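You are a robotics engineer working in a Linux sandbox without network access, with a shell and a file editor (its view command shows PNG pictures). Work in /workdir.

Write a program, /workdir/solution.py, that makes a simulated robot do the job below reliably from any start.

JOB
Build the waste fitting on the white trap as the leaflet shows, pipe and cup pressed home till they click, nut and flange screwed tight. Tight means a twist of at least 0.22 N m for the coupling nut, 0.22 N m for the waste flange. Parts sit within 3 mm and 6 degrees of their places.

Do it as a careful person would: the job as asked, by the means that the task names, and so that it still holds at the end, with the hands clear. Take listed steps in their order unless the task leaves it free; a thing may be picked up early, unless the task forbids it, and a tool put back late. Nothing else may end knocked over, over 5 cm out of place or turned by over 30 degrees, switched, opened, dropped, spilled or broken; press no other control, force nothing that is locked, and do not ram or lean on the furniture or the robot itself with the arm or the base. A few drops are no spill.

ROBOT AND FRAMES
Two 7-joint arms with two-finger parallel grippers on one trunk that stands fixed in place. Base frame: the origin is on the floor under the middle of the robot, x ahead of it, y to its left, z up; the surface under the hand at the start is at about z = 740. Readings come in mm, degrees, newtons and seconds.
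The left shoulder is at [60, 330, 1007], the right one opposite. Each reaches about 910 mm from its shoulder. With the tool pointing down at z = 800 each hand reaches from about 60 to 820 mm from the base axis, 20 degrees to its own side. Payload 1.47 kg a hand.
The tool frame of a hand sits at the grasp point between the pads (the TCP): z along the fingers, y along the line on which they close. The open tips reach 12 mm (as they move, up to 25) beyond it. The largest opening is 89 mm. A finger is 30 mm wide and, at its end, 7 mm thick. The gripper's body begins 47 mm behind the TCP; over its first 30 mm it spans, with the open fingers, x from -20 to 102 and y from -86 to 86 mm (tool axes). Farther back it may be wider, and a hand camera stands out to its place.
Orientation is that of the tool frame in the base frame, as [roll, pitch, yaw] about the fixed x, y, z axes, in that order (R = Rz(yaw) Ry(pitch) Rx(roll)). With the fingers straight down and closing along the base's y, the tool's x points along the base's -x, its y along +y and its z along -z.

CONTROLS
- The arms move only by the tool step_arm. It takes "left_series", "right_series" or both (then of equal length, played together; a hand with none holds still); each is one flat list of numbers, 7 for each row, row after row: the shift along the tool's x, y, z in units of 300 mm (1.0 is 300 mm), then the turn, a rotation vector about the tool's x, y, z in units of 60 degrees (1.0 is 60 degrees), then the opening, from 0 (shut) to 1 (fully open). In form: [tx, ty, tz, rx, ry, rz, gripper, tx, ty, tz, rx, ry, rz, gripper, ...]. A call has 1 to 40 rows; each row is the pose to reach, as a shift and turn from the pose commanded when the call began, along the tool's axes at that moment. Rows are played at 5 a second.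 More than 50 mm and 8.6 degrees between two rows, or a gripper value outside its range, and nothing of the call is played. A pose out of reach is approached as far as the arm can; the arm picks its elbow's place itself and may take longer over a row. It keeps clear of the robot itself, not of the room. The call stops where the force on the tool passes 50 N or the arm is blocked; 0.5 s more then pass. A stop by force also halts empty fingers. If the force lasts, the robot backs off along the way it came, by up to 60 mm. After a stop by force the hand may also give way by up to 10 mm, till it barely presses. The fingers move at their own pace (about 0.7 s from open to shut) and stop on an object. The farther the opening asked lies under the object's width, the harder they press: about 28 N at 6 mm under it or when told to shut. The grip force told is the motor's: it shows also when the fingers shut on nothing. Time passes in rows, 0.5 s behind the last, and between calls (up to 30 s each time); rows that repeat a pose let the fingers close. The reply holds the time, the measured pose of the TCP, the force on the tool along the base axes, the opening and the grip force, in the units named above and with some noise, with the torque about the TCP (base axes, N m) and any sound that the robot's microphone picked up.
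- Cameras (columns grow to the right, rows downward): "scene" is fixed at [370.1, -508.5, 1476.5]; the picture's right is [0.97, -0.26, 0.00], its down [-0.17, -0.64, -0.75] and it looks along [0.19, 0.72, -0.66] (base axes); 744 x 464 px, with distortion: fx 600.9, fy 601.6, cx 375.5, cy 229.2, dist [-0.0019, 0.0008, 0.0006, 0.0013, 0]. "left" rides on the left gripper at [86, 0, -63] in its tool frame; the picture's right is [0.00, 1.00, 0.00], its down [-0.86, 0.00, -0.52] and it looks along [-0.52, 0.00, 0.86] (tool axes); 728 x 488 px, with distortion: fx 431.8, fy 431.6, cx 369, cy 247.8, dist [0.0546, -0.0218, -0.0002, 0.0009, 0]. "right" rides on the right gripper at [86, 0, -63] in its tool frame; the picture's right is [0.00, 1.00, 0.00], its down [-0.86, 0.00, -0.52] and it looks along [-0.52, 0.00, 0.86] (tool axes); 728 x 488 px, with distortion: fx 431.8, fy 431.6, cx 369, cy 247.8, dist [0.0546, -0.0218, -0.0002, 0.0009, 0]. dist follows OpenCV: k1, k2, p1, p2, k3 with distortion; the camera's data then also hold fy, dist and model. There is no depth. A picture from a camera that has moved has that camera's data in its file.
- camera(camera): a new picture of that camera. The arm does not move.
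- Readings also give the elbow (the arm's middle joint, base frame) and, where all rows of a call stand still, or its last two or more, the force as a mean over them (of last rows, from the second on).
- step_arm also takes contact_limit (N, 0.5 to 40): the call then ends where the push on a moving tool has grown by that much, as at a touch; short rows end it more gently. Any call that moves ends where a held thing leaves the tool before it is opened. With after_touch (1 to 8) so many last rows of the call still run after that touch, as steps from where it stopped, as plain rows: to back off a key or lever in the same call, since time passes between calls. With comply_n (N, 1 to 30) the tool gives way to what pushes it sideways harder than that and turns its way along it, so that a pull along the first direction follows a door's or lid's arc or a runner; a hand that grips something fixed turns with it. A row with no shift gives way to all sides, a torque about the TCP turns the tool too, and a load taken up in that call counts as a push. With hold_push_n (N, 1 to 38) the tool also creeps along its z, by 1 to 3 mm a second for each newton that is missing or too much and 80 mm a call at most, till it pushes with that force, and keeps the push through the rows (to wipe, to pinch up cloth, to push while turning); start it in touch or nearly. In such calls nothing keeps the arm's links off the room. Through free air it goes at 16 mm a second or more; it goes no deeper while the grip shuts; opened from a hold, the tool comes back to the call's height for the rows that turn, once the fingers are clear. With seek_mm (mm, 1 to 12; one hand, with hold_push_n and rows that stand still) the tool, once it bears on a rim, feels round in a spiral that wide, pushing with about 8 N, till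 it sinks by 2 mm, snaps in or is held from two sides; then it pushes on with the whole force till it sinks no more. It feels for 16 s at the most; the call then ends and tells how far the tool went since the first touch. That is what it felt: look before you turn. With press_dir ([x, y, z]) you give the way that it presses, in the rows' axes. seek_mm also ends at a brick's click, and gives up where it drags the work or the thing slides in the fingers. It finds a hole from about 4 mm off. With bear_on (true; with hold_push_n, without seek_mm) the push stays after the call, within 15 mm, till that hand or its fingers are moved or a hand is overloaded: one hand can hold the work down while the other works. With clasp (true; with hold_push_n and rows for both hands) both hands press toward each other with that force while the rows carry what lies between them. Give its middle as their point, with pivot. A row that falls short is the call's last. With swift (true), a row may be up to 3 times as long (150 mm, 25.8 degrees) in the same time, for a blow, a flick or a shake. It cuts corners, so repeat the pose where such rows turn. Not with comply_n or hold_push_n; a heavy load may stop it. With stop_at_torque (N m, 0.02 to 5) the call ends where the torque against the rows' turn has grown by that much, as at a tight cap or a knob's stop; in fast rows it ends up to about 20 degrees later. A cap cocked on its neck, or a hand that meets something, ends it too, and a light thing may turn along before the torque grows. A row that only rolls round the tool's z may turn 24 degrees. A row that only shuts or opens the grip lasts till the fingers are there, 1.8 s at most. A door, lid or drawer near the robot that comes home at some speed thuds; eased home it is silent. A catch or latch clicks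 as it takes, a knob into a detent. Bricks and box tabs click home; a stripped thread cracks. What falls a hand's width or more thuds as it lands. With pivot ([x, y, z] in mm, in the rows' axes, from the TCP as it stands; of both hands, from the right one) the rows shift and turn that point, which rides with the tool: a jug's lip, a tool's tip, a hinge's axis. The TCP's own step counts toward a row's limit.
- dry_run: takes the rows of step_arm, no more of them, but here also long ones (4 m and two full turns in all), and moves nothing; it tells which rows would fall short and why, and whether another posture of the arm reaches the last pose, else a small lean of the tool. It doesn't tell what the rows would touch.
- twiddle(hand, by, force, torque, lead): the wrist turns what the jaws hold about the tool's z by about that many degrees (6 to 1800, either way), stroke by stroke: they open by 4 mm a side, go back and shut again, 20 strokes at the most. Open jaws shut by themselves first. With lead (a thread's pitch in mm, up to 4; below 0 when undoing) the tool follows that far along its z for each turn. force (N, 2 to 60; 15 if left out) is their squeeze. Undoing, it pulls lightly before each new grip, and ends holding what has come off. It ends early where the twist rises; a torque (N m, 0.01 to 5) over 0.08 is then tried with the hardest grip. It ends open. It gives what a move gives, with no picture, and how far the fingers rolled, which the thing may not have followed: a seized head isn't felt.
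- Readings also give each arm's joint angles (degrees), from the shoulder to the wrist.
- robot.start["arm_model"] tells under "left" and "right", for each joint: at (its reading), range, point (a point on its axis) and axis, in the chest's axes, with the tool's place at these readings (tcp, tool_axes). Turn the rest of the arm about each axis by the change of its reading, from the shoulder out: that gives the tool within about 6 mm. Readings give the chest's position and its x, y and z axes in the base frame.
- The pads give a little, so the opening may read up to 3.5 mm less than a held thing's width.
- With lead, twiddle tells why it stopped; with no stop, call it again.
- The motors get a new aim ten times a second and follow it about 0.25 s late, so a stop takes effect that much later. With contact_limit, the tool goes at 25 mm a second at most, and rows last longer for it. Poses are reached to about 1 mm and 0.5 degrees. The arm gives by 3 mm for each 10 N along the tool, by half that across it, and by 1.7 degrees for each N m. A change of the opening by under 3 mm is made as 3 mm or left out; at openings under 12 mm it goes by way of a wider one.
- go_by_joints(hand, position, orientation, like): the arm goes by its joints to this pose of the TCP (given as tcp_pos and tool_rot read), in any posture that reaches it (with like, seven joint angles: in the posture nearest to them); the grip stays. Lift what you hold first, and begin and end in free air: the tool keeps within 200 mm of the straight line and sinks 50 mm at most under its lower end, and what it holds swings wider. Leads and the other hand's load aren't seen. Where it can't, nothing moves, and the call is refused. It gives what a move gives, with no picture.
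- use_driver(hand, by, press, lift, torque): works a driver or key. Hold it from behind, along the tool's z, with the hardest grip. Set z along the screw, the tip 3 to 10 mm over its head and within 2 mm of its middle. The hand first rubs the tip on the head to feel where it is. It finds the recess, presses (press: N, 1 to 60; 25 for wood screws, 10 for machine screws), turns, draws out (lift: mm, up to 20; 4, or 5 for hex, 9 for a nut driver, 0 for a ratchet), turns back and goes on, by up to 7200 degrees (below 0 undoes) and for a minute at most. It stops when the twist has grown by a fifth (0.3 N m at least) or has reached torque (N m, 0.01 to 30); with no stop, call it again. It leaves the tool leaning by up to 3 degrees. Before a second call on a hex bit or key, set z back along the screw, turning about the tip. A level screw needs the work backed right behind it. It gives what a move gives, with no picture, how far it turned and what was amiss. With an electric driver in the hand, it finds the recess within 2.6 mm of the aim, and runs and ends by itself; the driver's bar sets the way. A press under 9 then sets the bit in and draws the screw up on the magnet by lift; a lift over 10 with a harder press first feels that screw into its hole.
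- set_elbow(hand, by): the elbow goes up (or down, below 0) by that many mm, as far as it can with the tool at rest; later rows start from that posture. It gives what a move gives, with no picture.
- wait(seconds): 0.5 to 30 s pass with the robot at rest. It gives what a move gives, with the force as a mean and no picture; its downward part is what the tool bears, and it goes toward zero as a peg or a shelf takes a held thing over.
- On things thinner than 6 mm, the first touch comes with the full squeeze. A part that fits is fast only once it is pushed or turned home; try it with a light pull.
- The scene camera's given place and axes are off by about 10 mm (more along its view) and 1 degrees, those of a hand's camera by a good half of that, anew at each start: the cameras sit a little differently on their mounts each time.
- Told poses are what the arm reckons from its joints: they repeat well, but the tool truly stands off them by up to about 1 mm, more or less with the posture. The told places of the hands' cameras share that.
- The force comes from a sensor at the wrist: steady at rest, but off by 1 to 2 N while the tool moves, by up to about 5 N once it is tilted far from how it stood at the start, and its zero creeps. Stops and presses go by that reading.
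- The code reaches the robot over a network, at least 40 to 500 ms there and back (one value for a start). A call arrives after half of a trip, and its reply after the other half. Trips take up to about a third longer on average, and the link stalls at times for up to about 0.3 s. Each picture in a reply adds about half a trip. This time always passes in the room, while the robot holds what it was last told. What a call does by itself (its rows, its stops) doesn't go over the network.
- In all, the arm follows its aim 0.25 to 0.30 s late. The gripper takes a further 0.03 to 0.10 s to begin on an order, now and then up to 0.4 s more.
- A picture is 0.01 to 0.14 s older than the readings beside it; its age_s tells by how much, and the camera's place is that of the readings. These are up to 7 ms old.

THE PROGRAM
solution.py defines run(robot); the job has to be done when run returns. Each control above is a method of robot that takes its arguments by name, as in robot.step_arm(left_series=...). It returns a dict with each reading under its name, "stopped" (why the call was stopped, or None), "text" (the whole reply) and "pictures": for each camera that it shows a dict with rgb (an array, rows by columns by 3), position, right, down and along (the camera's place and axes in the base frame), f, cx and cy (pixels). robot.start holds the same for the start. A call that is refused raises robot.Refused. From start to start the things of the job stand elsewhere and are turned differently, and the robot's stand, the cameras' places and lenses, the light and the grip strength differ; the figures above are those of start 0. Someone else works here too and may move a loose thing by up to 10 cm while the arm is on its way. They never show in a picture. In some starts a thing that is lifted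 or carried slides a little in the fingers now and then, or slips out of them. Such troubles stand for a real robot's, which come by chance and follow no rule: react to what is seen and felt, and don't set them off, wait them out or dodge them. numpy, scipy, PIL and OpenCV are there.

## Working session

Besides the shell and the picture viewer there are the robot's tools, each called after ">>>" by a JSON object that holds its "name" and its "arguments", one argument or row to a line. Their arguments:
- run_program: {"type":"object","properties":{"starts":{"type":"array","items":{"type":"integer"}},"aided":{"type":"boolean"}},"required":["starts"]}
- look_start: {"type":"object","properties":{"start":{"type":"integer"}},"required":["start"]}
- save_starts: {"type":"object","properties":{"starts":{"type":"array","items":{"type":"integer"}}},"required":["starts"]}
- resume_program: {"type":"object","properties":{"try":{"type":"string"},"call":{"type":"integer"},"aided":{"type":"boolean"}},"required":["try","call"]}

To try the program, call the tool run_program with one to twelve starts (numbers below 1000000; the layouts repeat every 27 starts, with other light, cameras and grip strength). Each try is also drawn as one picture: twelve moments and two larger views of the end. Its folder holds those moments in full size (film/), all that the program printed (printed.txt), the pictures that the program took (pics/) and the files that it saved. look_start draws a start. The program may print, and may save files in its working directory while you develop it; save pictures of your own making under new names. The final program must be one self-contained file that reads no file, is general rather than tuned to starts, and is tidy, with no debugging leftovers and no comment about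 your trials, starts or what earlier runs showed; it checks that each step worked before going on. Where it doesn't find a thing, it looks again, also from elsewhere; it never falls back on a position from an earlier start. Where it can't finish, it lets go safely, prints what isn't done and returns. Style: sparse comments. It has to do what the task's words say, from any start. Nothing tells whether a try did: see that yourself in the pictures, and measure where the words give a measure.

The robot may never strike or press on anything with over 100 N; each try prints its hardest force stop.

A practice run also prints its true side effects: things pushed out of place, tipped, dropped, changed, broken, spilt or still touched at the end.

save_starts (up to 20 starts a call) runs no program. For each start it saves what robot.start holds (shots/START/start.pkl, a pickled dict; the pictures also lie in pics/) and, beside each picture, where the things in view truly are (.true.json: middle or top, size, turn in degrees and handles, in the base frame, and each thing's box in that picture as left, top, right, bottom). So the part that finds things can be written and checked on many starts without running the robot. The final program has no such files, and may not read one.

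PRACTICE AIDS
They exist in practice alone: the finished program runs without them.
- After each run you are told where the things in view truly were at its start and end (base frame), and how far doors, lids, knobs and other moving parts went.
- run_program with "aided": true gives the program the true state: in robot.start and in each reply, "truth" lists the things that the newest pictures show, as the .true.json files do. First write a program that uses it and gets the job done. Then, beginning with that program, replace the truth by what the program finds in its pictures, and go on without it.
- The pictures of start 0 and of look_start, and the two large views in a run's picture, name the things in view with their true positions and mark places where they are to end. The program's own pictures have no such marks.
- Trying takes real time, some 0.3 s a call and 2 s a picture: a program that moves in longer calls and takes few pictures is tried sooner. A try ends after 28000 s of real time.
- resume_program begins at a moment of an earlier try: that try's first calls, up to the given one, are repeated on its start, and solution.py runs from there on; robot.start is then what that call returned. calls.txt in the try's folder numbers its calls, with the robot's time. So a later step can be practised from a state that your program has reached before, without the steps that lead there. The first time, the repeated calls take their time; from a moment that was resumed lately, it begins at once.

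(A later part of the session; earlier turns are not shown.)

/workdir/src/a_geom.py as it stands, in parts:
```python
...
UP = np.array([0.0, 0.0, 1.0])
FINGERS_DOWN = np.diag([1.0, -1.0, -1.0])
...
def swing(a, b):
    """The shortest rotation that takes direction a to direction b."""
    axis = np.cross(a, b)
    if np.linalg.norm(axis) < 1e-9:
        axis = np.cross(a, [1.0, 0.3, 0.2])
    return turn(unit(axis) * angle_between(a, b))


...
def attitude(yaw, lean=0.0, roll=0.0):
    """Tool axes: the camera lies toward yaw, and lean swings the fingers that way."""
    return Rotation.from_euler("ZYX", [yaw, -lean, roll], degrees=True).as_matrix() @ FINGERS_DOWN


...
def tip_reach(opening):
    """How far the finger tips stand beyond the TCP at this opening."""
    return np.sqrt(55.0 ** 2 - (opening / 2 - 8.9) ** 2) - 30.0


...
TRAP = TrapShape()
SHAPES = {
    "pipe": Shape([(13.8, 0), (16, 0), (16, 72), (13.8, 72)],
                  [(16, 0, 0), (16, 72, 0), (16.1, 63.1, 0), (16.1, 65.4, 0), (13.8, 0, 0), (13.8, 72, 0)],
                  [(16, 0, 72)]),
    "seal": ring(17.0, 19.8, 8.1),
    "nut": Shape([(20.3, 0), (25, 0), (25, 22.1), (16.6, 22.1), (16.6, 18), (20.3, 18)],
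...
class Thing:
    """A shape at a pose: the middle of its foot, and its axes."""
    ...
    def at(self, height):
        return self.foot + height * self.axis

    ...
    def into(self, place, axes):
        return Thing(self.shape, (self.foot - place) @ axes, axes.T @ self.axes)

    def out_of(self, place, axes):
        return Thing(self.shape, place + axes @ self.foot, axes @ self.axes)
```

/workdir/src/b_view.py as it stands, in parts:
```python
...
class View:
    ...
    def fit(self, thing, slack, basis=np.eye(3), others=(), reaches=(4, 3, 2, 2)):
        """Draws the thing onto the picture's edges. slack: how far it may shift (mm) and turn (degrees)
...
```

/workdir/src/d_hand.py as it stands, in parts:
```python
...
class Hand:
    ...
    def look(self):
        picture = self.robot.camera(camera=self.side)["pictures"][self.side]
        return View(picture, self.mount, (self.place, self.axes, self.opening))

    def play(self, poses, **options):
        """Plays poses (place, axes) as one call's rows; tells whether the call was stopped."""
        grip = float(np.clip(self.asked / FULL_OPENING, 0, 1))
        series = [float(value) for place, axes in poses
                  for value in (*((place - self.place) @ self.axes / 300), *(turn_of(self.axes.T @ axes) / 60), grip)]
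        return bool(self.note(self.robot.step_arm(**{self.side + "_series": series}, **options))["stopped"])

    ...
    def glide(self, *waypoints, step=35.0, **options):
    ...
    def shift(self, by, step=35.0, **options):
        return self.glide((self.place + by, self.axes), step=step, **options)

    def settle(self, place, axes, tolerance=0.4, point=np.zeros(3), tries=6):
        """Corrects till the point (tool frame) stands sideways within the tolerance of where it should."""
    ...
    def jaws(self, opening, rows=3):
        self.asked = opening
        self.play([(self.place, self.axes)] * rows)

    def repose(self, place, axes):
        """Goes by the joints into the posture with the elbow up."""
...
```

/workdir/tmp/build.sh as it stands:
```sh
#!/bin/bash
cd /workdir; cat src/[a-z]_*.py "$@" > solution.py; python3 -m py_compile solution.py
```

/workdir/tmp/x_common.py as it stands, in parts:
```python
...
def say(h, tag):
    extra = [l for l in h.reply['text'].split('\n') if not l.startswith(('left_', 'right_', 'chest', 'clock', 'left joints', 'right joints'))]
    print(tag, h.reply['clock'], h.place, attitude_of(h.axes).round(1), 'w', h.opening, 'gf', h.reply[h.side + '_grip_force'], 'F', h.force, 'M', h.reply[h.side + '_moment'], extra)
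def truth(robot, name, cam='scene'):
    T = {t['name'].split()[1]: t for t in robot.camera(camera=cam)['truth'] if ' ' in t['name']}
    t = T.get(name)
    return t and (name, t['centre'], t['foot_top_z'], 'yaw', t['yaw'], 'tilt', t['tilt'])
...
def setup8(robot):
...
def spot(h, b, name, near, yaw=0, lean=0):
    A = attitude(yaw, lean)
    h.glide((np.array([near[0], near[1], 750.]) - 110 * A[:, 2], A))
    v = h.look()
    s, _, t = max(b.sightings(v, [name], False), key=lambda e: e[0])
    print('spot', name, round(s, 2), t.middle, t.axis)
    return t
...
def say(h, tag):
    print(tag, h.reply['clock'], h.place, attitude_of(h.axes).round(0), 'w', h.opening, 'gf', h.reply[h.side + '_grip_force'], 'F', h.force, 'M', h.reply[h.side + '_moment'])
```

>>> {"name": "resume_program", "arguments": {
  "try": "runs/011_start8",
  "call": 43,
  "aided": true
}}

```text
start 8: the program ran to its end; ended at 110 s after 33 calls; force stops 0; side effects: wa pipe is still touched; picture: runs/012_start8/film.png
truly, at the start (base frame, mm): pipe seal middle [680.0, -43.0, 744.0], turned -177.0 degrees; waste gasket middle [401.0, -64.0, 744.0], turned 22.0 degrees; basin plug middle [478.0, 103.0, 755.0], turned 108.0 degrees; tail pipe middle [668.0, 343.0, 756.0], turned 76.0 degrees; coupling nut middle [572.0, 280.0, 751.0], turned 167.0 degrees; waste cup middle [368.0, 38.0, 762.0], turned -33.0 degrees; waste flange middle [795.0, -257.0, 754.0], turned -97.0 degrees; leaflet middle [887.0, 98.0, 873.0], turned -93.0 degrees
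truly, at the end (base frame, mm): pipe seal middle [680.0, -43.0, 744.0], turned -177.0 degrees; waste gasket middle [401.0, -64.0, 744.0], turned 22.0 degrees; basin plug middle [478.0, 103.0, 755.0], turned 108.0 degrees; tail pipe middle [601.0, 49.0, 843.0], turned 58.0 degrees; coupling nut middle [572.0, 280.0, 751.0], turned 167.0 degrees; waste cup middle [368.0, 38.0, 762.0], turned -33.0 degrees; waste flange middle [795.0, -257.0, 754.0], turned -97.0 degrees; leaflet middle [887.0, 98.0, 873.0], turned -93.0 degrees
  >> 80.5 ['taken']
  >> 80.5 ['taken']
  >> 84.9 ['left hand out of reach, approached as far as the arm can: row 7 (row 7: joint 3 at its end (1 is at the shoulder); short by 4.0 mm and 5.0 degrees)']
over 84.9 [622.3  92.5 977.8] [ 39. -33.   1.] w 49.7 gf 0.1 F [ 0.1 -0.2  0.3] M [0.04, 0.0, -0.02]
[-162.7  -64.6  146.5   19.7   56.   120.9   53.9]
  >> 97.0 ['stopped in row 6 (left hand): the force on the tool changed by as much as was asked']
touch 97.0 [599.3  49.3 904.5] [-30.  -0.   0.] w 21.6 gf 0.0 F [0.1 0.3 0.9] M [-0.05, 0.01, -0.01]
press 98.0 [599.7  49.2 904.5] [-30.  -0.   0.] w 21.6 gf 0.0 F [-0.6  0.4  3.5] M [-0.05, -0.01, -0.01]
('pipe', [600.0, 50.0, 843.0], [807.0, 879.0], 'yaw', 58.0, 'tilt', 0)
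press 99.3 [600.5  48.6 904.5] [-30.  -0.   0.] w 21.6 gf 0.0 F [-1.9  0.8  6.5] M [-0.01, 0.02, -0.01]
('pipe', [601.0, 50.0, 843.0], [807.0, 880.0], 'yaw', 58.0, 'tilt', 1)
press 100.6 [600.4  48.7 904.4] [-30.   0.   0.] w 21.6 gf 0.1 F [-1.9  1.   9.1] M [-0.03, 0.03, 0.0]
('pipe', [601.0, 50.0, 843.0], [807.0, 879.0], 'yaw', 58.0, 'tilt', 1)
press 101.8 [600.5  48.7 904.3] [-30.   0.   0.] w 21.6 gf 0.7 F [-3.   1.3 11.9] M [-0.02, 0.04, -0.01]
('pipe', [601.0, 50.0, 843.0], [807.0, 879.0], 'yaw', 58.0, 'tilt', 1)
press 103.1 [600.9  48.6 904.3] [-30.   0.   0.] w 21.9 gf 0.4 F [-3.7  1.5 14.6] M [0.02, 0.08, 0.0]
('pipe', [601.0, 49.0, 843.0], [807.0, 880.0], 'yaw', 58.0, 'tilt', 1)
press 104.4 [601.7  48.4 904.1] [-30.   0.   0.] w 21.9 gf 1.5 F [-4.1  1.7 17.1] M [0.03, 0.1, 0.0]
('pipe', [601.0, 49.0, 843.0], [807.0, 880.0], 'yaw', 58.0, 'tilt', 2)
press 105.6 [602.   48.2 904. ] [-30.   0.   0.] w 22.4 gf 1.7 F [-4.4  1.8 19.8] M [0.04, 0.16, 0.0]
('pipe', [601.0, 49.0, 843.0], [806.0, 880.0], 'yaw', 58.0, 'tilt', 3)
press 106.9 [602.4  48.3 903.9] [-30.   0.   0.] w 22.7 gf 2.2 F [-5.8  2.3 22.6] M [0.05, 0.19, 0.0]
('pipe', [601.0, 49.0, 843.0], [806.0, 880.0], 'yaw', 58.0, 'tilt', 3)
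press 108.1 [602.2  48.4 903.8] [-30.   0.   0.] w 22.7 gf 2.9 F [-5.   1.9 23.8] M [0.05, 0.19, 0.0]
('pipe', [601.0, 49.0, 843.0], [806.0, 880.0], 'yaw', 58.0, 'tilt', 3)
press 109.4 [602.4  48.4 903.5] [-30.   0.   0.] w 22.7 gf 3.3 F [-6.   2.3 26.3] M [0.05, 0.25, 0.01]
('pipe', [601.0, 49.0, 843.0], [806.0, 880.0], 'yaw', 58.0, 'tilt', 3)
```

```bash
cd /workdir && tail -34 runs/012_start8/calls.txt | head -16; cat > tmp/x3.py <<'E'
def run(robot):
    L, R, b = setup8(robot); mouth = L.trap.at(TRAP.MOUTH); L.asked = 22
    L.shift(30 * UP); L.shift(40 * UP); L.repose(mouth + 130 * UP, attitude(-30)); print(L.joints); A = attitude(-30)
    L.glide((mouth + 76 * UP, A)); L.settle(mouth + 76 * UP, A)
    L.shift(-30 * UP, step=2, contact_limit=3); say(L, 'touch')
    for f in (10, 20, 30, 38, 38):
        L.play([(L.place, A)] * 8, hold_push_n=f); say(L, 'press'); print(truth(robot, 'pipe'))
    L.look()
E
tmp/build.sh tmp/x_common.py tmp/x3.py
```

```text
43 80.5 s camera
44 82.8 s step_arm
45 84.9 s step_arm
46 86.4 s step_arm
47 86.5 s camera
48 90.0 s step_arm
49 90.8 s step_arm
50 91.7 s step_arm
51 92.5 s step_arm
52 93.4 s step_arm
53 94.2 s step_arm
54 95.1 s step_arm
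55 97.0 s step_arm
56 98.0 s step_arm
57 98.2 s camera
58 99.3 s step_arm
```

>>> {"name": "resume_program", "arguments": {
  "try": "runs/012_start8",
  "call": 55,
  "aided": true
}}

```text
start 8: the program ran to its end; ended at 119 s after 16 calls; force stops 0; side effects: wa pipe is still touched; picture: runs/013_start8/film.png
truly, at the start (base frame, mm): pipe seal middle [680.0, -43.0, 744.0], turned -177.0 degrees; waste gasket middle [401.0, -64.0, 744.0], turned 22.0 degrees; basin plug middle [478.0, 103.0, 755.0], turned 108.0 degrees; tail pipe middle [668.0, 343.0, 756.0], turned 76.0 degrees; coupling nut middle [572.0, 280.0, 751.0], turned 167.0 degrees; waste cup middle [368.0, 38.0, 762.0], turned -33.0 degrees; waste flange middle [795.0, -257.0, 754.0], turned -97.0 degrees; leaflet middle [887.0, 98.0, 873.0], turned -93.0 degrees
truly, at the end (base frame, mm): pipe seal middle [680.0, -43.0, 744.0], turned -177.0 degrees; waste gasket middle [401.0, -64.0, 744.0], turned 22.0 degrees; basin plug middle [478.0, 103.0, 755.0], turned 108.0 degrees; tail pipe middle [600.0, 50.0, 842.0], turned 58.0 degrees; coupling nut middle [572.0, 280.0, 751.0], turned 167.0 degrees; waste cup middle [368.0, 38.0, 762.0], turned -33.0 degrees; waste flange middle [795.0, -257.0, 754.0], turned -97.0 degrees; leaflet middle [887.0, 98.0, 873.0], turned -93.0 degrees
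  >> 97.0 ['stopped in row 6 (left hand): the force on the tool changed by as much as was asked']
  >> 97.0 ['stopped in row 6 (left hand): the force on the tool changed by as much as was asked']
[26.8 27.8  0.8 80.2 -0.4 72.2 -2.5]
  >> 105.6 ['stopped in row 5 (left hand): the force on the tool changed by as much as was asked']
touch 105.6 [600.8  49.9 904.6] [-30.  -0.  -0.] w 21.6 gf 0.3 F [-0.4  0.1  1. ] M [-0.02, -0.02, -0.02]
press 107.8 [601.4  49.5 904.5] [-30.   0.  -0.] w 21.6 gf 0.5 F [-2.9  1.4  9.7] M [0.03, 0.12, -0.01]
('pipe', [601.0, 49.0, 843.0], [807.0, 880.0], 'yaw', 58.0, 'tilt', 1)
press 110.3 [602.6  48.8 904.3] [-30.   0.  -0.] w 22.4 gf 1.8 F [-4.6  2.3 19.6] M [0.09, 0.22, 0.0]
('pipe', [601.0, 49.0, 843.0], [806.0, 880.0], 'yaw', 58.0, 'tilt', 3)
  >> 113.3 ['heard: snap']
press 113.3 [601.9  49.7 902.2] [-30.  -0.  -0.] w 26.5 gf 5.0 F [-10.    5.7  29.4] M [0.13, 0.37, 0.01]
('pipe', [600.0, 50.0, 842.0], [806.0, 878.0], 'yaw', 58.0, 'tilt', 1)
press 115.7 [602.   49.9 902.9] [-30.  -0.  -0.] w 21.6 gf 4.7 F [-14.6   8.5  39. ] M [0.14, 0.49, -0.01]
('pipe', [600.0, 50.0, 842.0], [806.0, 878.0], 'yaw', 58.0, 'tilt', 1)
press 118.2 [601.9  49.9 902.9] [-30.   0.  -0.] w 21.6 gf 4.0 F [-14.3   8.3  38.1] M [0.16, 0.53, -0.01]
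('pipe', [600.0, 50.0, 842.0], [806.0, 878.0], 'yaw', 58.0, 'tilt', 1)
```

```bash
cd /workdir && tail -17 runs/013_start8/calls.txt | head -8; cat > tmp/x3.py <<'E'
def run(robot):
    L, R, b = setup8(robot); mouth = L.trap.at(TRAP.MOUTH); L.asked = 21.6; A = L.axes
    for f in (10, 20, 30, 38, 38):
        L.play([(L.place, L.axes)] * 8, hold_push_n=f, comply_n=1); say(L, 'press'); print(truth(robot, 'pipe'))
        if 'snap' in L.reply['text']: break
    print({k: v for k, v in L.reply.items() if not k.startswith(('left', 'right', 'chest', 'truth', 'text'))})
    L.shift(40 * UP, step=10); say(L, 'up'); print(truth(robot, 'pipe'))
    L.look()
E
tmp/build.sh tmp/x_common.py tmp/x3.py
```

```text
55 97.0 s step_arm
56 97.9 s step_arm
57 99.0 s step_arm
58 102.8 s go_by_joints
59 103.9 s step_arm
60 105.6 s step_arm
61 107.8 s step_arm
62 108.0 s camera
```

>>> {"name": "resume_program", "arguments": {
  "try": "runs/013_start8",
  "call": 60,
  "aided": true
}}

```text
start 8: the program ran to its end; ended at 116 s after 9 calls; force stops 0; side effects: none; picture: runs/014_start8/film.png
truly, at the start (base frame, mm): pipe seal middle [680.0, -43.0, 744.0], turned -177.0 degrees; waste gasket middle [401.0, -64.0, 744.0], turned 22.0 degrees; basin plug middle [478.0, 103.0, 755.0], turned 108.0 degrees; tail pipe middle [668.0, 343.0, 756.0], turned 76.0 degrees; coupling nut middle [572.0, 280.0, 751.0], turned 167.0 degrees; waste cup middle [368.0, 38.0, 762.0], turned -33.0 degrees; waste flange middle [795.0, -257.0, 754.0], turned -97.0 degrees; leaflet middle [887.0, 98.0, 873.0], turned -93.0 degrees
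truly, at the end (base frame, mm): pipe seal middle [680.0, -43.0, 744.0], turned -177.0 degrees; waste gasket middle [401.0, -64.0, 744.0], turned 22.0 degrees; basin plug middle [478.0, 103.0, 755.0], turned 108.0 degrees; tail pipe middle [600.0, 50.0, 842.0], turned 58.0 degrees; coupling nut middle [572.0, 280.0, 751.0], turned 167.0 degrees; waste cup middle [368.0, 38.0, 762.0], turned -33.0 degrees; waste flange middle [795.0, -257.0, 754.0], turned -97.0 degrees; leaflet middle [887.0, 98.0, 873.0], turned -93.0 degrees
  >> 105.6 ['stopped in row 5 (left hand): the force on the tool changed by as much as was asked']
  >> 105.6 ['stopped in row 5 (left hand): the force on the tool changed by as much as was asked']
press 107.8 [601.   49.6 904.3] [-30.   1.   0.] w 21.6 gf 0.2 F [-1.5  0.6 10.3] M [0.05, 0.07, -0.01]
('pipe', [601.0, 50.0, 843.0], [807.0, 879.0], 'yaw', 58.0, 'tilt', 0)
press 110.3 [600.9  49.6 904.1] [-30.   0.   0.] w 22.4 gf 1.5 F [-1.1  0.7 19.4] M [0.0, 0.03, -0.01]
('pipe', [600.0, 50.0, 843.0], [807.0, 879.0], 'yaw', 58.0, 'tilt', 0)
  >> 113.3 ['heard: snap']
press 113.3 [600.2  49.7 902.7] [-30.   0.   0.] w 19.7 gf 4.0 F [-0.8 -0.2 29.9] M [-0.05, 0.02, 0.01]
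('pipe', [600.0, 50.0, 842.0], [806.0, 878.0], 'yaw', 58.0, 'tilt', 0)
{'stopped': None, 'clock': 113.3, 'heard': 'snap', 'pictures': {}}
up 115.5 [595.1  52.7 917.8] [-30.  -2.  -0.] w 21.9 gf 0.0 F [-0.6  0.1 -0.2] M [-0.03, -0.08, 0.0]
('pipe', [600.0, 50.0, 842.0], [806.0, 878.0], 'yaw', 58.0, 'tilt', 0)
```

```bash
cd /workdir && tail -3 runs/014_start8/calls.txt; cat >> tmp/x_common.py <<'E'
def grab(h, b, name, near, yaw, width, tip, lean=0):
    t = spot(h, b, name, near, yaw, lean); A = attitude(yaw, lean)
    h.asked = min(88.8, 2 * t.shape.radius + 14)
    goal = t.at(tip) - tip_reach(2 * t.shape.radius) * A[:, 2]
    h.glide((goal + 40 * UP, A)); h.glide((goal + 4 * UP, A), step=8, contact_limit=5); h.settle(goal, A); say(h, 'at')
    h.jaws(width); say(h, 'shut')
    held = t.into(h.place, h.axes)
    h.shift(60 * UP, step=15); say(h, 'lifted')
    return inhand(h, held)
def inhand(h, held):
    v = h.look(); p, s = v.fit(held.out_of(h.place, h.axes), [2, 1, 2, 1, 3, .1], h.axes); h2 = p.into(h.place, h.axes); print('inhand', held.foot, held.axis, '->', h2.foot, h2.axis, round(s, 2))
    return h2
def bring(h, held, yaw, height, lean=0):
    B = attitude(yaw, lean); B = swing(B @ held.axis, UP) @ B
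    goal = h.trap.at(height) - B @ held.foot
    h.glide((np.r_[h.place[:2], goal[2] + 30], h.axes), (goal + 30 * UP, B), (goal + 6 * UP, B))
    held = inhand(h, held); B = swing(h.axes @ held.axis, UP) @ h.axes
    h.settle(h.trap.at(height) - B @ held.foot, B, point=held.foot); where(h, held, 'over')
    return held
def where(h, held, tag):
    say(h, tag); print('     foot', held.out_of(h.place, h.axes).foot - h.trap.foot)
E
cat > tmp/x3.py <<'E'
def run(robot):
    L, R, b = setup8(robot)
    L.shift(60 * UP); L.asked = 88.8; L.glide((np.array([400, 420, 1000.]), attitude(0)))
    R.repose(np.array([480, -300, 950.]), attitude(-30))
    held = grab(R, b, 'seal', (680, -43), -70, 37.5, 2.0)
    held = bring(R, held, 0, 142)
    R.shift(-55 * UP, step=2, contact_limit=3); where(R, held, 'down'); R.look(); print(truth(robot, 'seal'))
    R.jaws(55); R.shift(70 * UP, step=15); R.look(); print(truth(robot, 'seal'))
E
tmp/build.sh tmp/x_common.py tmp/x3.py
```

```text
67 115.5 s step_arm
68 115.7 s camera
69 115.9 s camera
```

>>> {"name": "resume_program", "arguments": {
  "try": "runs/014_start8",
  "call": 68,
  "aided": true
}}

```text
start 8: the program ran to its end; ended at 153 s after 25 calls; force stops 0; side effects: none; picture: runs/015_start8/film.png
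truly, at the start (base frame, mm): pipe seal middle [680.0, -43.0, 744.0], turned -177.0 degrees; waste gasket middle [401.0, -64.0, 744.0], turned 22.0 degrees; basin plug middle [478.0, 103.0, 755.0], turned 108.0 degrees; tail pipe middle [668.0, 343.0, 756.0], turned 76.0 degrees; coupling nut middle [572.0, 280.0, 751.0], turned 167.0 degrees; waste cup middle [368.0, 38.0, 762.0], turned -33.0 degrees; waste flange middle [795.0, -257.0, 754.0], turned -97.0 degrees; leaflet middle [887.0, 98.0, 873.0], turned -93.0 degrees
truly, at the end (base frame, mm): pipe seal middle [692.0, -39.0, 744.0], turned 180.0 degrees; waste gasket middle [401.0, -64.0, 744.0], turned 22.0 degrees; basin plug middle [478.0, 103.0, 755.0], turned 108.0 degrees; tail pipe middle [600.0, 50.0, 842.0], turned 58.0 degrees; coupling nut middle [572.0, 280.0, 751.0], turned 167.0 degrees; waste cup middle [368.0, 38.0, 762.0], turned -33.0 degrees; waste flange middle [795.0, -257.0, 754.0], turned -97.0 degrees; leaflet middle [887.0, 98.0, 873.0], turned -93.0 degrees
  >> 115.7 ['taken']
  >> 115.7 ['taken']
spot seal 0.92 [679.31 -42.34 744.2 ] [ 0. -0.  1.]
at 130.8 [679.1 -42.5 766.6] [-70.  -0.  -0.] w 54.0 gf 0.2 F [-0.4 -0.1  0.2] M [0.02, -0.05, 0.0]
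shut 132.4 [679.1 -42.5 766.7] [-70.  -0.  -0.] w 38.3 gf 1.7 F [0.  0.1 0.5] M [-0.01, 0.0, 0.0]
lifted 133.9 [679.1 -42.1 826.5] [-70.  -0.  -0.] w 38.1 gf 0.0 F [0.2 0.1 0.1] M [0.0, 0.04, 0.0]
inhand [-0.   -0.35 26.55] [-0.  0. -1.] -> [ 0.32 -0.47 26.93] [ 0.01  0.   -1.  ] 0.12
inhand [ 0.32 -0.47 26.93] [ 0.01  0.   -1.  ] -> [ 0.56 -0.03 26.46] [ 0.01  0.   -1.  ] 0.19
over 142.2 [599.   50.5 908.1] [-0.  0. -0.] w 38.1 gf 0.0 F [0.3 0.1 0.1] M [0.0, 0.06, 0.0]
     foot [  0.33   0.13 141.7 ]
  >> 149.0 ['stopped in row 28 (right hand): the force on the tool changed by as much as was asked']
down 149.0 [598.   50.  855.5] [-0.  0. -0.] w 38.1 gf 0.4 F [-0.1 -0.3  0.3] M [0.03, 0.02, 0.0]
     foot [-0.67 -0.41 89.1 ]
('seal', [692.0, -39.0, 744.0], [740.0, 748.0], 'yaw', 180.0, 'tilt', 0)
('seal', [692.0, -39.0, 744.0], [740.0, 748.0], 'yaw', 180.0, 'tilt', 0)
```

```bash
cd /workdir && tail -26 runs/015_start8/calls.txt | head -16; cat > tmp/x3.py <<'E'
def run(robot):
    L, R, b = setup8(robot)
    for w in (38.5, 35.4, 32, 28, 22):
        R.jaws(w); say(R, 'shut %s' % w); R.look(); print([t for t in R.robot.camera(camera='right')['truth'] if 'seal' in t['name']][0]['size'])
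E
tmp/build.sh tmp/x_common.py tmp/x3.py
```

```text
68 115.7 s camera
69 116.8 s step_arm
70 119.9 s step_arm
71 122.8 s go_by_joints
72 125.5 s step_arm
73 125.7 s camera
74 127.0 s step_arm
75 129.9 s step_arm
76 130.8 s step_arm
77 132.4 s step_arm
78 133.9 s step_arm
79 134.0 s camera
80 137.7 s step_arm
81 137.9 s camera
82 138.8 s step_arm
83 139.7 s step_arm
```

>>> {"name": "resume_program", "arguments": {
  "try": "runs/015_start8",
  "call": 76,
  "aided": true
}}

```text
start 8: the program ran to its end; ended at 140 s after 15 calls; force stops 0; side effects: wa seal is still touched; picture: runs/016_start8/film.png
truly, at the start (base frame, mm): pipe seal middle [680.0, -43.0, 744.0], turned -177.0 degrees; waste gasket middle [401.0, -64.0, 744.0], turned 22.0 degrees; basin plug middle [478.0, 103.0, 755.0], turned 108.0 degrees; tail pipe middle [668.0, 343.0, 756.0], turned 76.0 degrees; coupling nut middle [572.0, 280.0, 751.0], turned 167.0 degrees; waste cup middle [368.0, 38.0, 762.0], turned -33.0 degrees; waste flange middle [795.0, -257.0, 754.0], turned -97.0 degrees; leaflet middle [887.0, 98.0, 873.0], turned -93.0 degrees
truly, at the end (base frame, mm): pipe seal middle [679.0, -43.0, 744.0], turned -179.0 degrees; waste gasket middle [401.0, -64.0, 744.0], turned 22.0 degrees; basin plug middle [478.0, 103.0, 755.0], turned 108.0 degrees; tail pipe middle [600.0, 50.0, 842.0], turned 58.0 degrees; coupling nut middle [572.0, 280.0, 751.0], turned 167.0 degrees; waste cup middle [368.0, 38.0, 762.0], turned -33.0 degrees; waste flange middle [795.0, -257.0, 754.0], turned -97.0 degrees; leaflet middle [887.0, 98.0, 873.0], turned -93.0 degrees
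shut 38.5 132.2 [679.1 -42.2 766.8] [-70.  -0.  -0.] w 39.2 gf 1.0 F [ 0.  -0.2  0.5] M [0.04, 0.0, 0.0]
[39.0, 39.0, 8.0]
shut 35.4 134.1 [679.1 -42.2 767. ] [-70.  -0.  -0.] w 35.6 gf 0.9 F [0.  0.1 0.7] M [-0.01, -0.01, 0.0]
[39.0, 39.0, 8.0]
shut 32 136.1 [679.1 -42.2 766.9] [-70.  -0.  -0.] w 32.1 gf 0.6 F [0.1 0.2 0.1] M [-0.03, 0.02, 0.0]
[39.0, 39.0, 8.0]
shut 28 137.9 [679.1 -42.2 767. ] [-70.  -0.  -0.] w 28.9 gf 1.7 F [-0.2 -0.2  0.8] M [0.05, -0.03, 0.0]
[39.0, 39.0, 8.0]
shut 22 139.9 [679.  -42.3 767.3] [-70.  -0.  -0.] w 22.7 gf 3.0 F [0.3 0.  1.1] M [0.01, 0.02, 0.0]
[39.0, 39.0, 8.0]
```

```bash
cd /workdir && python3 - <<'E'
import cv2,glob,numpy as np
fs=sorted(glob.glob('runs/016_start8/pics/*right.png'))[-10::2]
fs+= sorted(glob.glob('runs/015_start8/pics/*right.png'))[-4:-3]
ims=[cv2.convertScaleAbs(cv2.imread(f)[100:380,210:530],alpha=1.4) for f in fs]
cv2.imwrite('tmp/m.png',np.vstack([np.hstack(ims[:3]),np.hstack(ims[3:6])]))
E
```

```text
(no output)
```

View /workdir/tmp/m.png

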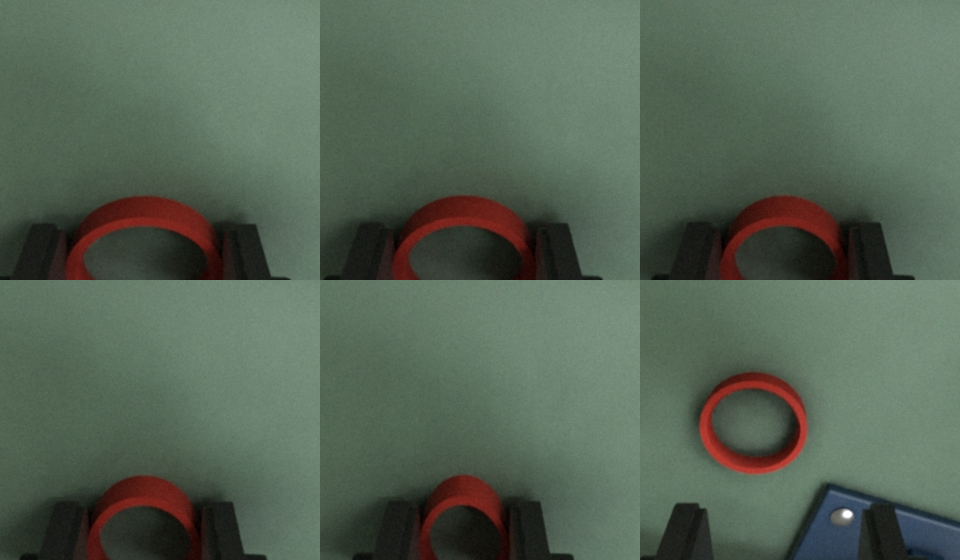

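```bash
cd /workdir && cat >> tmp/x_common.py <<'E'
def tr(h, name):
    for t in h.robot.camera(camera=h.side)['truth']:
        if t['name'].endswith(name): return (name, t['centre'], t['foot_top_z'], 'yaw', t['yaw'], 'tilt', t['tilt'])
E
cat > tmp/x3.py <<'E'
def run(robot):
    L, R, b = setup8(robot); home = R.place.copy(); A = R.axes
    for w in (38.5, 37.5, 37, 36.5, 36, 35):
        R.jaws(w); say(R, 'shut %s' % w)
        R.shift(4 * UP, step=2); print(R.opening, tr(R, 'seal'))
        R.shift(30 * UP, step=15); print(R.opening, tr(R, 'seal'))
        t = tr(R, 'seal')
        if t[1][2] < 750:
            R.jaws(54); home[:2] = t[1][:2]
        R.glide((home, A), step=8); R.jaws(54)
E
tmp/build.sh tmp/x_common.py tmp/x3.py
```

```text
(no output)
```

>>> {"name": "resume_program", "arguments": {
  "try": "runs/015_start8",
  "call": 76,
  "aided": true
}}

```text
start 8: the program ran to its end; ended at 182 s after 53 calls; force stops 0; side effects: none; picture: runs/017_start8/film.png
truly, at the start (base frame, mm): pipe seal middle [680.0, -43.0, 744.0], turned -177.0 degrees; waste gasket middle [401.0, -64.0, 744.0], turned 22.0 degrees; basin plug middle [478.0, 103.0, 755.0], turned 108.0 degrees; tail pipe middle [668.0, 343.0, 756.0], turned 76.0 degrees; coupling nut middle [572.0, 280.0, 751.0], turned 167.0 degrees; waste cup middle [368.0, 38.0, 762.0], turned -33.0 degrees; waste flange middle [795.0, -257.0, 754.0], turned -97.0 degrees; leaflet middle [887.0, 98.0, 873.0], turned -93.0 degrees
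truly, at the end (base frame, mm): pipe seal middle [678.0, -44.0, 744.0], turned 179.0 degrees; waste gasket middle [401.0, -64.0, 744.0], turned 22.0 degrees; basin plug middle [478.0, 103.0, 755.0], turned 108.0 degrees; tail pipe middle [600.0, 50.0, 842.0], turned 58.0 degrees; coupling nut middle [572.0, 280.0, 751.0], turned 167.0 degrees; waste cup middle [368.0, 38.0, 762.0], turned -33.0 degrees; waste flange middle [795.0, -257.0, 754.0], turned -97.0 degrees; leaflet middle [887.0, 98.0, 873.0], turned -93.0 degrees
shut 38.5 132.4 [679.1 -42.2 766.7] [-70.  -0.  -0.] w 39.2 gf 1.0 F [0.  0.1 0.4] M [-0.01, 0.0, -0.01]
39.2 ('seal', [679.0, -43.0, 748.0], [744.0, 752.0], 'yaw', -178.0, 'tilt', 0)
39.2 ('seal', [679.0, -43.0, 778.0], [774.0, 782.0], 'yaw', -178.0, 'tilt', 0)
shut 37.5 139.7 [679.  -42.7 767. ] [-70.  -0.  -0.] w 37.5 gf 1.3 F [0.1 0.2 0. ] M [-0.01, 0.03, 0.01]
37.3 ('seal', [680.0, -43.0, 744.0], [740.0, 748.0], 'yaw', -178.0, 'tilt', 0)
37.3 ('seal', [679.0, -43.0, 744.0], [740.0, 748.0], 'yaw', -178.0, 'tilt', 0)
shut 37 148.6 [679.4 -42.9 767.2] [-70.  -0.  -0.] w 37.5 gf 1.6 F [ 0.3 -0.4  0.3] M [0.07, 0.04, 0.0]
37.5 ('seal', [679.0, -43.0, 746.0], [742.0, 750.0], 'yaw', -179.0, 'tilt', 0)
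37.3 ('seal', [679.0, -43.0, 744.0], [740.0, 748.0], 'yaw', -179.0, 'tilt', 0)
shut 36.5 157.3 [678.6 -43.3 766.4] [-70.  -0.  -0.] w 36.7 gf 1.5 F [ 0.2 -0.3  0.5] M [0.05, 0.03, -0.01]
36.5 ('seal', [679.0, -43.0, 744.0], [740.0, 748.0], 'yaw', -179.0, 'tilt', 0)
35.9 ('seal', [679.0, -43.0, 744.0], [740.0, 748.0], 'yaw', -180.0, 'tilt', 0)
shut 36 166.1 [679.1 -42.9 766.9] [-70.  -0.  -0.] w 36.5 gf 0.6 F [-0.1 -0.3  0.2] M [0.05, 0.0, 0.0]
35.9 ('seal', [679.0, -43.0, 744.0], [740.0, 748.0], 'yaw', 180.0, 'tilt', 0)
35.9 ('seal', [679.0, -43.0, 744.0], [740.0, 748.0], 'yaw', 180.0, 'tilt', 0)
shut 35 174.6 [678.9 -43.1 766.3] [-70.  -0.  -0.] w 35.6 gf 1.5 F [0.1 0.1 0.1] M [0.0, 0.02, 0.0]
35.6 ('seal', [679.0, -43.0, 744.0], [740.0, 748.0], 'yaw', 179.0, 'tilt', 0)
35.1 ('seal', [678.0, -44.0, 744.0], [740.0, 748.0], 'yaw', 179.0, 'tilt', 0)
```

```bash
cd /workdir
cat > tmp/x3.py <<'E'
def run(robot):
    L, R, b = setup8(robot); home = R.place.copy(); A = R.axes
    R.shift(30 * UP); R.jaws(28)
    goal = np.r_[home[:2], 740 + 3 + 25] + 16.5 * A[:, 1]
    R.glide((goal + 12 * UP, A)); R.settle(goal + 12 * UP, A); R.look()
    R.glide((goal, A), step=2, contact_limit=3); say(R, 'down'); R.look(); print(tr(R, 'seal'))
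    R.jaws(0); say(R, 'shut'); print(tr(R, 'seal'))
    R.shift(60 * UP, step=15); say(R, 'up'); print(tr(R, 'seal'))
E
tmp/build.sh tmp/x_common.py tmp/x3.py
```

```text
(no output)
```

>>> {"name": "resume_program", "arguments": {
  "try": "runs/015_start8",
  "call": 76,
  "aided": true
}}

```text
start 8: the program ran to its end; ended at 144 s after 12 calls; force stops 0; side effects: wa seal is still touched; picture: runs/018_start8/film.png
truly, at the start (base frame, mm): pipe seal middle [680.0, -43.0, 744.0], turned -177.0 degrees; waste gasket middle [401.0, -64.0, 744.0], turned 22.0 degrees; basin plug middle [478.0, 103.0, 755.0], turned 108.0 degrees; tail pipe middle [668.0, 343.0, 756.0], turned 76.0 degrees; coupling nut middle [572.0, 280.0, 751.0], turned 167.0 degrees; waste cup middle [368.0, 38.0, 762.0], turned -33.0 degrees; waste flange middle [795.0, -257.0, 754.0], turned -97.0 degrees; leaflet middle [887.0, 98.0, 873.0], turned -93.0 degrees
truly, at the end (base frame, mm): pipe seal middle [676.0, -44.0, 804.0], turned -176.0 degrees; waste gasket middle [401.0, -64.0, 744.0], turned 22.0 degrees; basin plug middle [478.0, 103.0, 755.0], turned 108.0 degrees; tail pipe middle [600.0, 50.0, 842.0], turned 58.0 degrees; coupling nut middle [572.0, 280.0, 751.0], turned 167.0 degrees; waste cup middle [368.0, 38.0, 762.0], turned -33.0 degrees; waste flange middle [795.0, -257.0, 754.0], turned -97.0 degrees; leaflet middle [887.0, 98.0, 873.0], turned -93.0 degrees
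down 139.4 [663.8 -48.2 768.1] [-70.  -0.  -0.] w 28.1 gf 0.1 F [0.2 0.  0.2] M [0.02, 0.04, 0.0]
('seal', [680.0, -43.0, 744.0], [740.0, 748.0], 'yaw', -177.0, 'tilt', 0)
shut 142.4 [663.8 -48.7 768. ] [-70.  -0.  -0.] w 11.9 gf 28.2 F [ 0.1  0.1 -0.1] M [-0.01, 0.03, 0.0]
('seal', [677.0, -44.0, 744.0], [740.0, 748.0], 'yaw', -176.0, 'tilt', 0)
up 144.1 [663.  -48.6 828.2] [-70.  -0.  -0.] w 11.9 gf 27.6 F [ 0.2  0.4 -0.3] M [-0.05, 0.05, 0.01]
('seal', [676.0, -44.0, 804.0], [800.0, 809.0], 'yaw', -176.0, 'tilt', 0)
```

```bash
cd /workdir && python3 - <<'E'
import cv2,glob,numpy as np
fs=sorted(glob.glob('runs/018_start8/pics/*right.png'))
fs=[fs[-5],fs[-3],fs[-2],fs[-1]]
ims=[cv2.resize(cv2.convertScaleAbs(cv2.imread(f)[200:488,190:510],alpha=1.6),None,fx=1.2,fy=1.2) for f in fs]
cv2.imwrite('tmp/m.png',np.hstack(ims))
E
```

```text
(no output)
```

View /workdir/tmp/m.png

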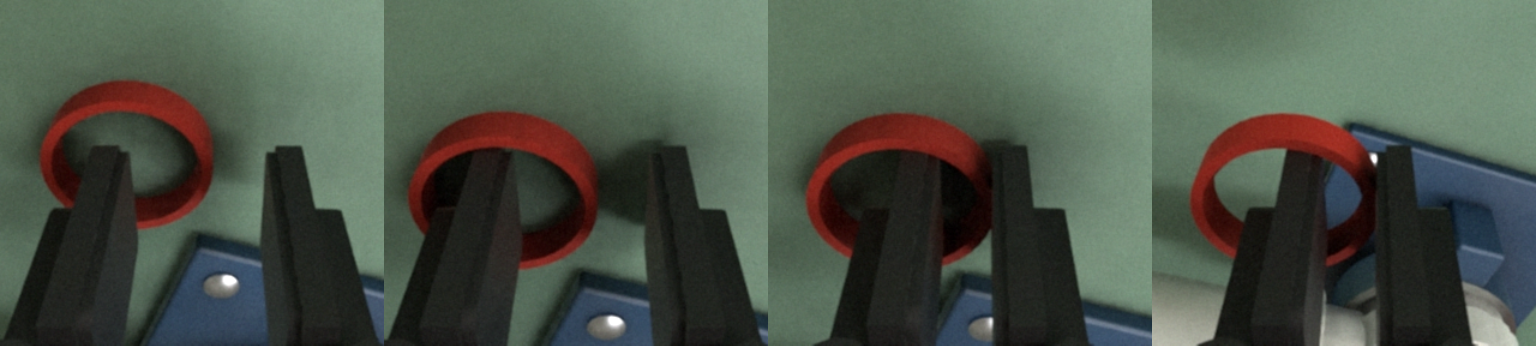

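```bash
cd /workdir && tail -3 runs/018_start8/calls.txt; cat > tmp/x3.py <<'E'
def run(robot):
    L, R, b = setup8(robot)
    held = Thing(SHAPES['seal'], [0, -13.5, 28], FINGERS_DOWN)
    held = inhand(R, held); held = inhand(R, held)
    held = bring(R, held, 0, 141)
    R.shift(-12 * UP, step=1, contact_limit=2); where(R, held, 'down'); print(tr(R, 'seal'))
    R.jaws(20); print(tr(R, 'seal')); R.shift(60 * UP, step=15); print(tr(R, 'seal'))
    R.asked = 88.8; R.glide((np.array([250, -550, 1000.]), attitude(-60)))
    L.repose(np.array([480, 330, 950.]), attitude(0))
    held = grab(L, b, 'nut', (572, 280), 0, 0, 6)
    held = bring(L, held, -30, 141)
    L.shift(-70 * UP, step=1.5, contact_limit=3); where(L, held, 'down'); print(tr(L, 'nut'), tr(L, 'seal'))
E
tmp/build.sh tmp/x_common.py tmp/x3.py
```

```text
86 142.6 s camera
87 144.1 s step_arm
88 144.4 s camera
```

>>> {"name": "resume_program", "arguments": {
  "try": "runs/018_start8",
  "call": 87,
  "aided": true
}}

```text
start 8: the program ran to its end; ended at 195 s after 39 calls; force stops 0; side effects: wa seal is still touched; wa nut is still touched; picture: runs/019_start8/film.png
truly, at the start (base frame, mm): pipe seal middle [680.0, -43.0, 744.0], turned -177.0 degrees; waste gasket middle [401.0, -64.0, 744.0], turned 22.0 degrees; basin plug middle [478.0, 103.0, 755.0], turned 108.0 degrees; tail pipe middle [668.0, 343.0, 756.0], turned 76.0 degrees; coupling nut middle [572.0, 280.0, 751.0], turned 167.0 degrees; waste cup middle [368.0, 38.0, 762.0], turned -33.0 degrees; waste flange middle [795.0, -257.0, 754.0], turned -97.0 degrees; leaflet middle [887.0, 98.0, 873.0], turned -93.0 degrees
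truly, at the end (base frame, mm): pipe seal middle [297.0, -525.0, 986.0], turned -166.0 degrees; waste gasket middle [401.0, -64.0, 744.0], turned 22.0 degrees; tail pipe middle [600.0, 50.0, 842.0], turned 58.0 degrees; coupling nut middle [600.0, 50.0, 840.0], turned 137.0 degrees; waste cup middle [368.0, 38.0, 762.0], turned -33.0 degrees; waste flange middle [795.0, -257.0, 754.0], turned -97.0 degrees; leaflet middle [887.0, 98.0, 873.0], turned -93.0 degrees
inhand [  0.  -13.5  28. ] [ 0.  0. -1.] -> [ -0.6  -13.68  27.66] [ 0.01  0.   -1.  ] 0.75
inhand [ -0.6  -13.68  27.66] [ 0.01  0.   -1.  ] -> [ -0.7  -13.74  27.73] [ 0.01  0.01 -1.  ] 0.75
inhand [ -0.7  -13.74  27.73] [ 0.01  0.01 -1.  ] -> [ -0.66 -14.17  27.89] [ 0.    0.01 -1.  ] 0.79
over 151.2 [599.8  36.4 908.4] [-0.  0. -0.] w 11.9 gf 27.7 F [0.2 0.4 0. ] M [-0.04, 0.04, 0.0]
     foot [ -0.08   0.12 140.51]
  >> 153.3 ['stopped in row 7 (right hand): the force on the tool changed by as much as was asked']
down 153.3 [600.4  36.5 904.7] [-0.  0. -0.] w 11.9 gf 28.1 F [0.4 0.3 0.2] M [0.0, 0.05, 0.0]
     foot [  0.5    0.22 136.81]
('seal', [601.0, 50.0, 881.0], [877.0, 885.0], 'yaw', -107.0, 'tilt', 1)
('seal', [601.0, 51.0, 881.0], [876.0, 885.0], 'yaw', -106.0, 'tilt', 1)
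('seal', [600.0, 54.0, 941.0], [937.0, 945.0], 'yaw', -106.0, 'tilt', 0)
spot nut 0.68 [571.82 280.08 751.07] [0. 0. 1.]
at 175.1 [572.2 280.7 768.4] [-0.  0.  0.] w 64.5 gf 0.1 F [-0.5  0.3  0.5] M [-0.05, -0.08, -0.01]
shut 176.6 [572.3 280.6 768.6] [-0.  0.  0.] w 50.0 gf 27.4 F [-0.7  0.2  0.4] M [-0.04, -0.11, -0.01]
lifted 178.0 [571.8 280.5 828.2] [ 0. -0.  0.] w 50.0 gf 28.0 F [-0.1  0.8  0.3] M [-0.12, -0.02, -0.01]
inhand [-0.56  0.63 28.58] [ 0.01 -0.   -1.  ] -> [-0.08  0.09 28.03] [ 0. -0. -1.] 0.65
inhand [-0.08  0.09 28.03] [ 0. -0. -1.] -> [-0.09 -0.15 28.07] [ 0. -0. -1.] 0.68
over 187.1 [599.5  50.4 909.5] [-30.   0.   0.] w 50.0 gf 28.0 F [-0.4  0.2 -0.2] M [-0.05, -0.05, -0.01]
     foot [ -0.41   0.39 141.13]
  >> 194.9 ['stopped in row 36 (left hand): the force on the tool changed by as much as was asked']
down 194.9 [599.9  49.9 858.3] [-30.   0.   0.] w 50.0 gf 28.0 F [-0.1  0.5  0.4] M [-0.05, -0.07, 0.0]
     foot [-0.01 -0.11 89.93]
('nut', [600.0, 50.0, 840.0], [829.0, 851.0], 'yaw', 137.0, 'tilt', 0) ('seal', [297.0, -525.0, 986.0], [982.0, 990.0], 'yaw', -166.0, 'tilt', 1)
```

```bash
cd /workdir && cat > tmp/x3.py <<'E'
def run(robot):
    L, R, b = setup8(robot); home = R.place.copy(); A = R.axes
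    R.shift(30 * UP); R.jaws(24)
    goal = np.r_[home[:2], 740 + 4.8 + 25] + 14 * A[:, 1]
    R.glide((goal + 12 * UP, A)); R.settle(goal + 12 * UP, A)
    R.glide((goal, A), step=2, contact_limit=3); say(R, 'down')
    R.jaws(0); say(R, 'shut'); held = Thing(SHAPES['seal'], np.r_[home[:2], 740]).into(R.place, R.axes)
    R.shift(60 * UP, step=15); say(R, 'up'); held = inhand(R, held)
    held = bring(R, held, 0, 141)
    R.shift(-12 * UP, step=1, contact_limit=2); where(R, held, 'down'); print(tr(R, 'seal'))
    for w in (16, 20, 24, 28):
        R.jaws(w); say(R, 'open'); print(tr(R, 'seal'))
    R.shift(60 * UP, step=15); print(tr(R, 'seal'))
E
tmp/build.sh tmp/x_common.py tmp/x3.py
```

```text
(no output)
```

>>> {"name": "resume_program", "arguments": {
  "try": "runs/015_start8",
  "call": 76,
  "aided": true
}}

```text
start 8: the program ran to its end; ended at 168 s after 33 calls; force stops 0; side effects: none; picture: runs/020_start8/film.png
truly, at the start (base frame, mm): pipe seal middle [680.0, -43.0, 744.0], turned -177.0 degrees; waste gasket middle [401.0, -64.0, 744.0], turned 22.0 degrees; basin plug middle [478.0, 103.0, 755.0], turned 108.0 degrees; tail pipe middle [668.0, 343.0, 756.0], turned 76.0 degrees; coupling nut middle [572.0, 280.0, 751.0], turned 167.0 degrees; waste cup middle [368.0, 38.0, 762.0], turned -33.0 degrees; waste flange middle [795.0, -257.0, 754.0], turned -97.0 degrees; leaflet middle [887.0, 98.0, 873.0], turned -93.0 degrees
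truly, at the end (base frame, mm): pipe seal middle [680.0, -44.0, 744.0], turned 176.0 degrees; waste gasket middle [401.0, -64.0, 744.0], turned 22.0 degrees; basin plug middle [478.0, 103.0, 755.0], turned 108.0 degrees; tail pipe middle [600.0, 50.0, 842.0], turned 58.0 degrees; coupling nut middle [572.0, 280.0, 751.0], turned 167.0 degrees; waste cup middle [368.0, 38.0, 762.0], turned -33.0 degrees; waste flange middle [795.0, -257.0, 754.0], turned -97.0 degrees; leaflet middle [887.0, 98.0, 873.0], turned -93.0 degrees
down 142.7 [665.6 -46.8 770. ] [-70.  -0.  -0.] w 24.0 gf 0.0 F [ 0.2 -0.2  0.2] M [0.04, 0.04, 0.0]
shut 144.2 [665.6 -46.9 770.9] [-70.  -0.  -0.] w 11.1 gf 28.2 F [ 0.  -0.2  2.5] M [0.05, -0.02, 0.01]
  >> 145.3 ['stopped in row 3 (right hand): the held thing left the tool; the commanded pose is now the measured one']
up 145.3 [665.1 -47.  803.2] [-70.  -0.  -0.] w 0.0 gf 22.4 F [0.1 0.1 0. ] M [-0.01, 0.02, -0.01]
inhand [  0.33 -14.35  30.87] [-0.  0. -1.] -> [  0.18 -14.32  31.11] [-0.02  0.   -1.  ] 0.13
inhand [  0.18 -14.32  31.11] [-0.02  0.   -1.  ] -> [ -0.06 -13.82  31.37] [-0.03 -0.   -1.  ] 0.24
over 156.0 [600.1  36.5 912.8] [-0. -2.  0.] w 0.0 gf 22.2 F [0.  0.  0.4] M [0.01, 0.02, 0.0]
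     foot [ -0.39   0.02 141.53]
  >> 159.3 ['stopped in row 12 (right hand): the force on the tool changed by as much as was asked']
down 159.3 [600.3  36.3 902.4] [-0. -2.  0.] w 0.0 gf 22.8 F [ 0.  -0.1  1. ] M [0.0, 0.04, 0.0]
     foot [ -0.19  -0.18 131.13]
('seal', [680.0, -44.0, 744.0], [740.0, 748.0], 'yaw', 176.0, 'tilt', 0)
open 160.9 [600.7  36.  903.4] [-0. -2.  0.] w 15.7 gf 0.1 F [ 1.3 -0.8  2.1] M [-0.03, 0.02, -0.02]
('seal', [680.0, -44.0, 744.0], [740.0, 748.0], 'yaw', 176.0, 'tilt', 0)
open 162.4 [600.2  36.3 903.2] [-0. -2.  0.] w 19.7 gf 0.1 F [ 0.9 -0.9  3. ] M [0.02, 0.01, -0.03]
('seal', [680.0, -44.0, 744.0], [740.0, 748.0], 'yaw', 176.0, 'tilt', 0)
open 164.1 [600.2  36.2 902.9] [-0. -2.  0.] w 23.5 gf 0.1 F [ 0.3 -1.1  2. ] M [0.04, 0.01, -0.02]
('seal', [680.0, -44.0, 744.0], [740.0, 748.0], 'yaw', 176.0, 'tilt', 0)
open 165.5 [599.8  36.3 903. ] [ 0. -1.  0.] w 27.5 gf 0.0 F [ 0.  -0.6  1.2] M [0.01, -0.01, -0.01]
('seal', [680.0, -44.0, 744.0], [740.0, 748.0], 'yaw', 176.0, 'tilt', 0)
('seal', [680.0, -44.0, 744.0], [740.0, 748.0], 'yaw', 176.0, 'tilt', 0)
```

```bash
cd /workdir && tail -40 runs/019_start8/calls.txt | head -14; cat > tmp/x3.py <<'E'
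def run(robot):
    L, R, b = setup8(robot)
    held = Thing(SHAPES['seal'], [-0.66, -14.17, 27.89], FINGERS_DOWN)
    R.shift(-5 * UP, step=.5, contact_limit=4); where(R, held, 'down'); print(tr(R, 'seal'))
    for w in (16, 20, 24, 28):
        R.jaws(w); say(R, 'open'); print(tr(R, 'seal'))
    R.shift(60 * UP, step=15); print(tr(R, 'seal'))
E
tmp/build.sh tmp/x_common.py tmp/x3.py
```

```text
87 144.1 s step_arm
88 144.4 s camera
89 144.6 s camera
90 148.4 s step_arm
91 148.5 s camera
92 149.5 s step_arm
93 150.3 s step_arm
94 151.2 s step_arm
95 153.3 s step_arm
96 153.4 s camera
97 154.9 s step_arm
98 155.1 s camera
99 156.7 s step_arm
100 156.8 s camera
```

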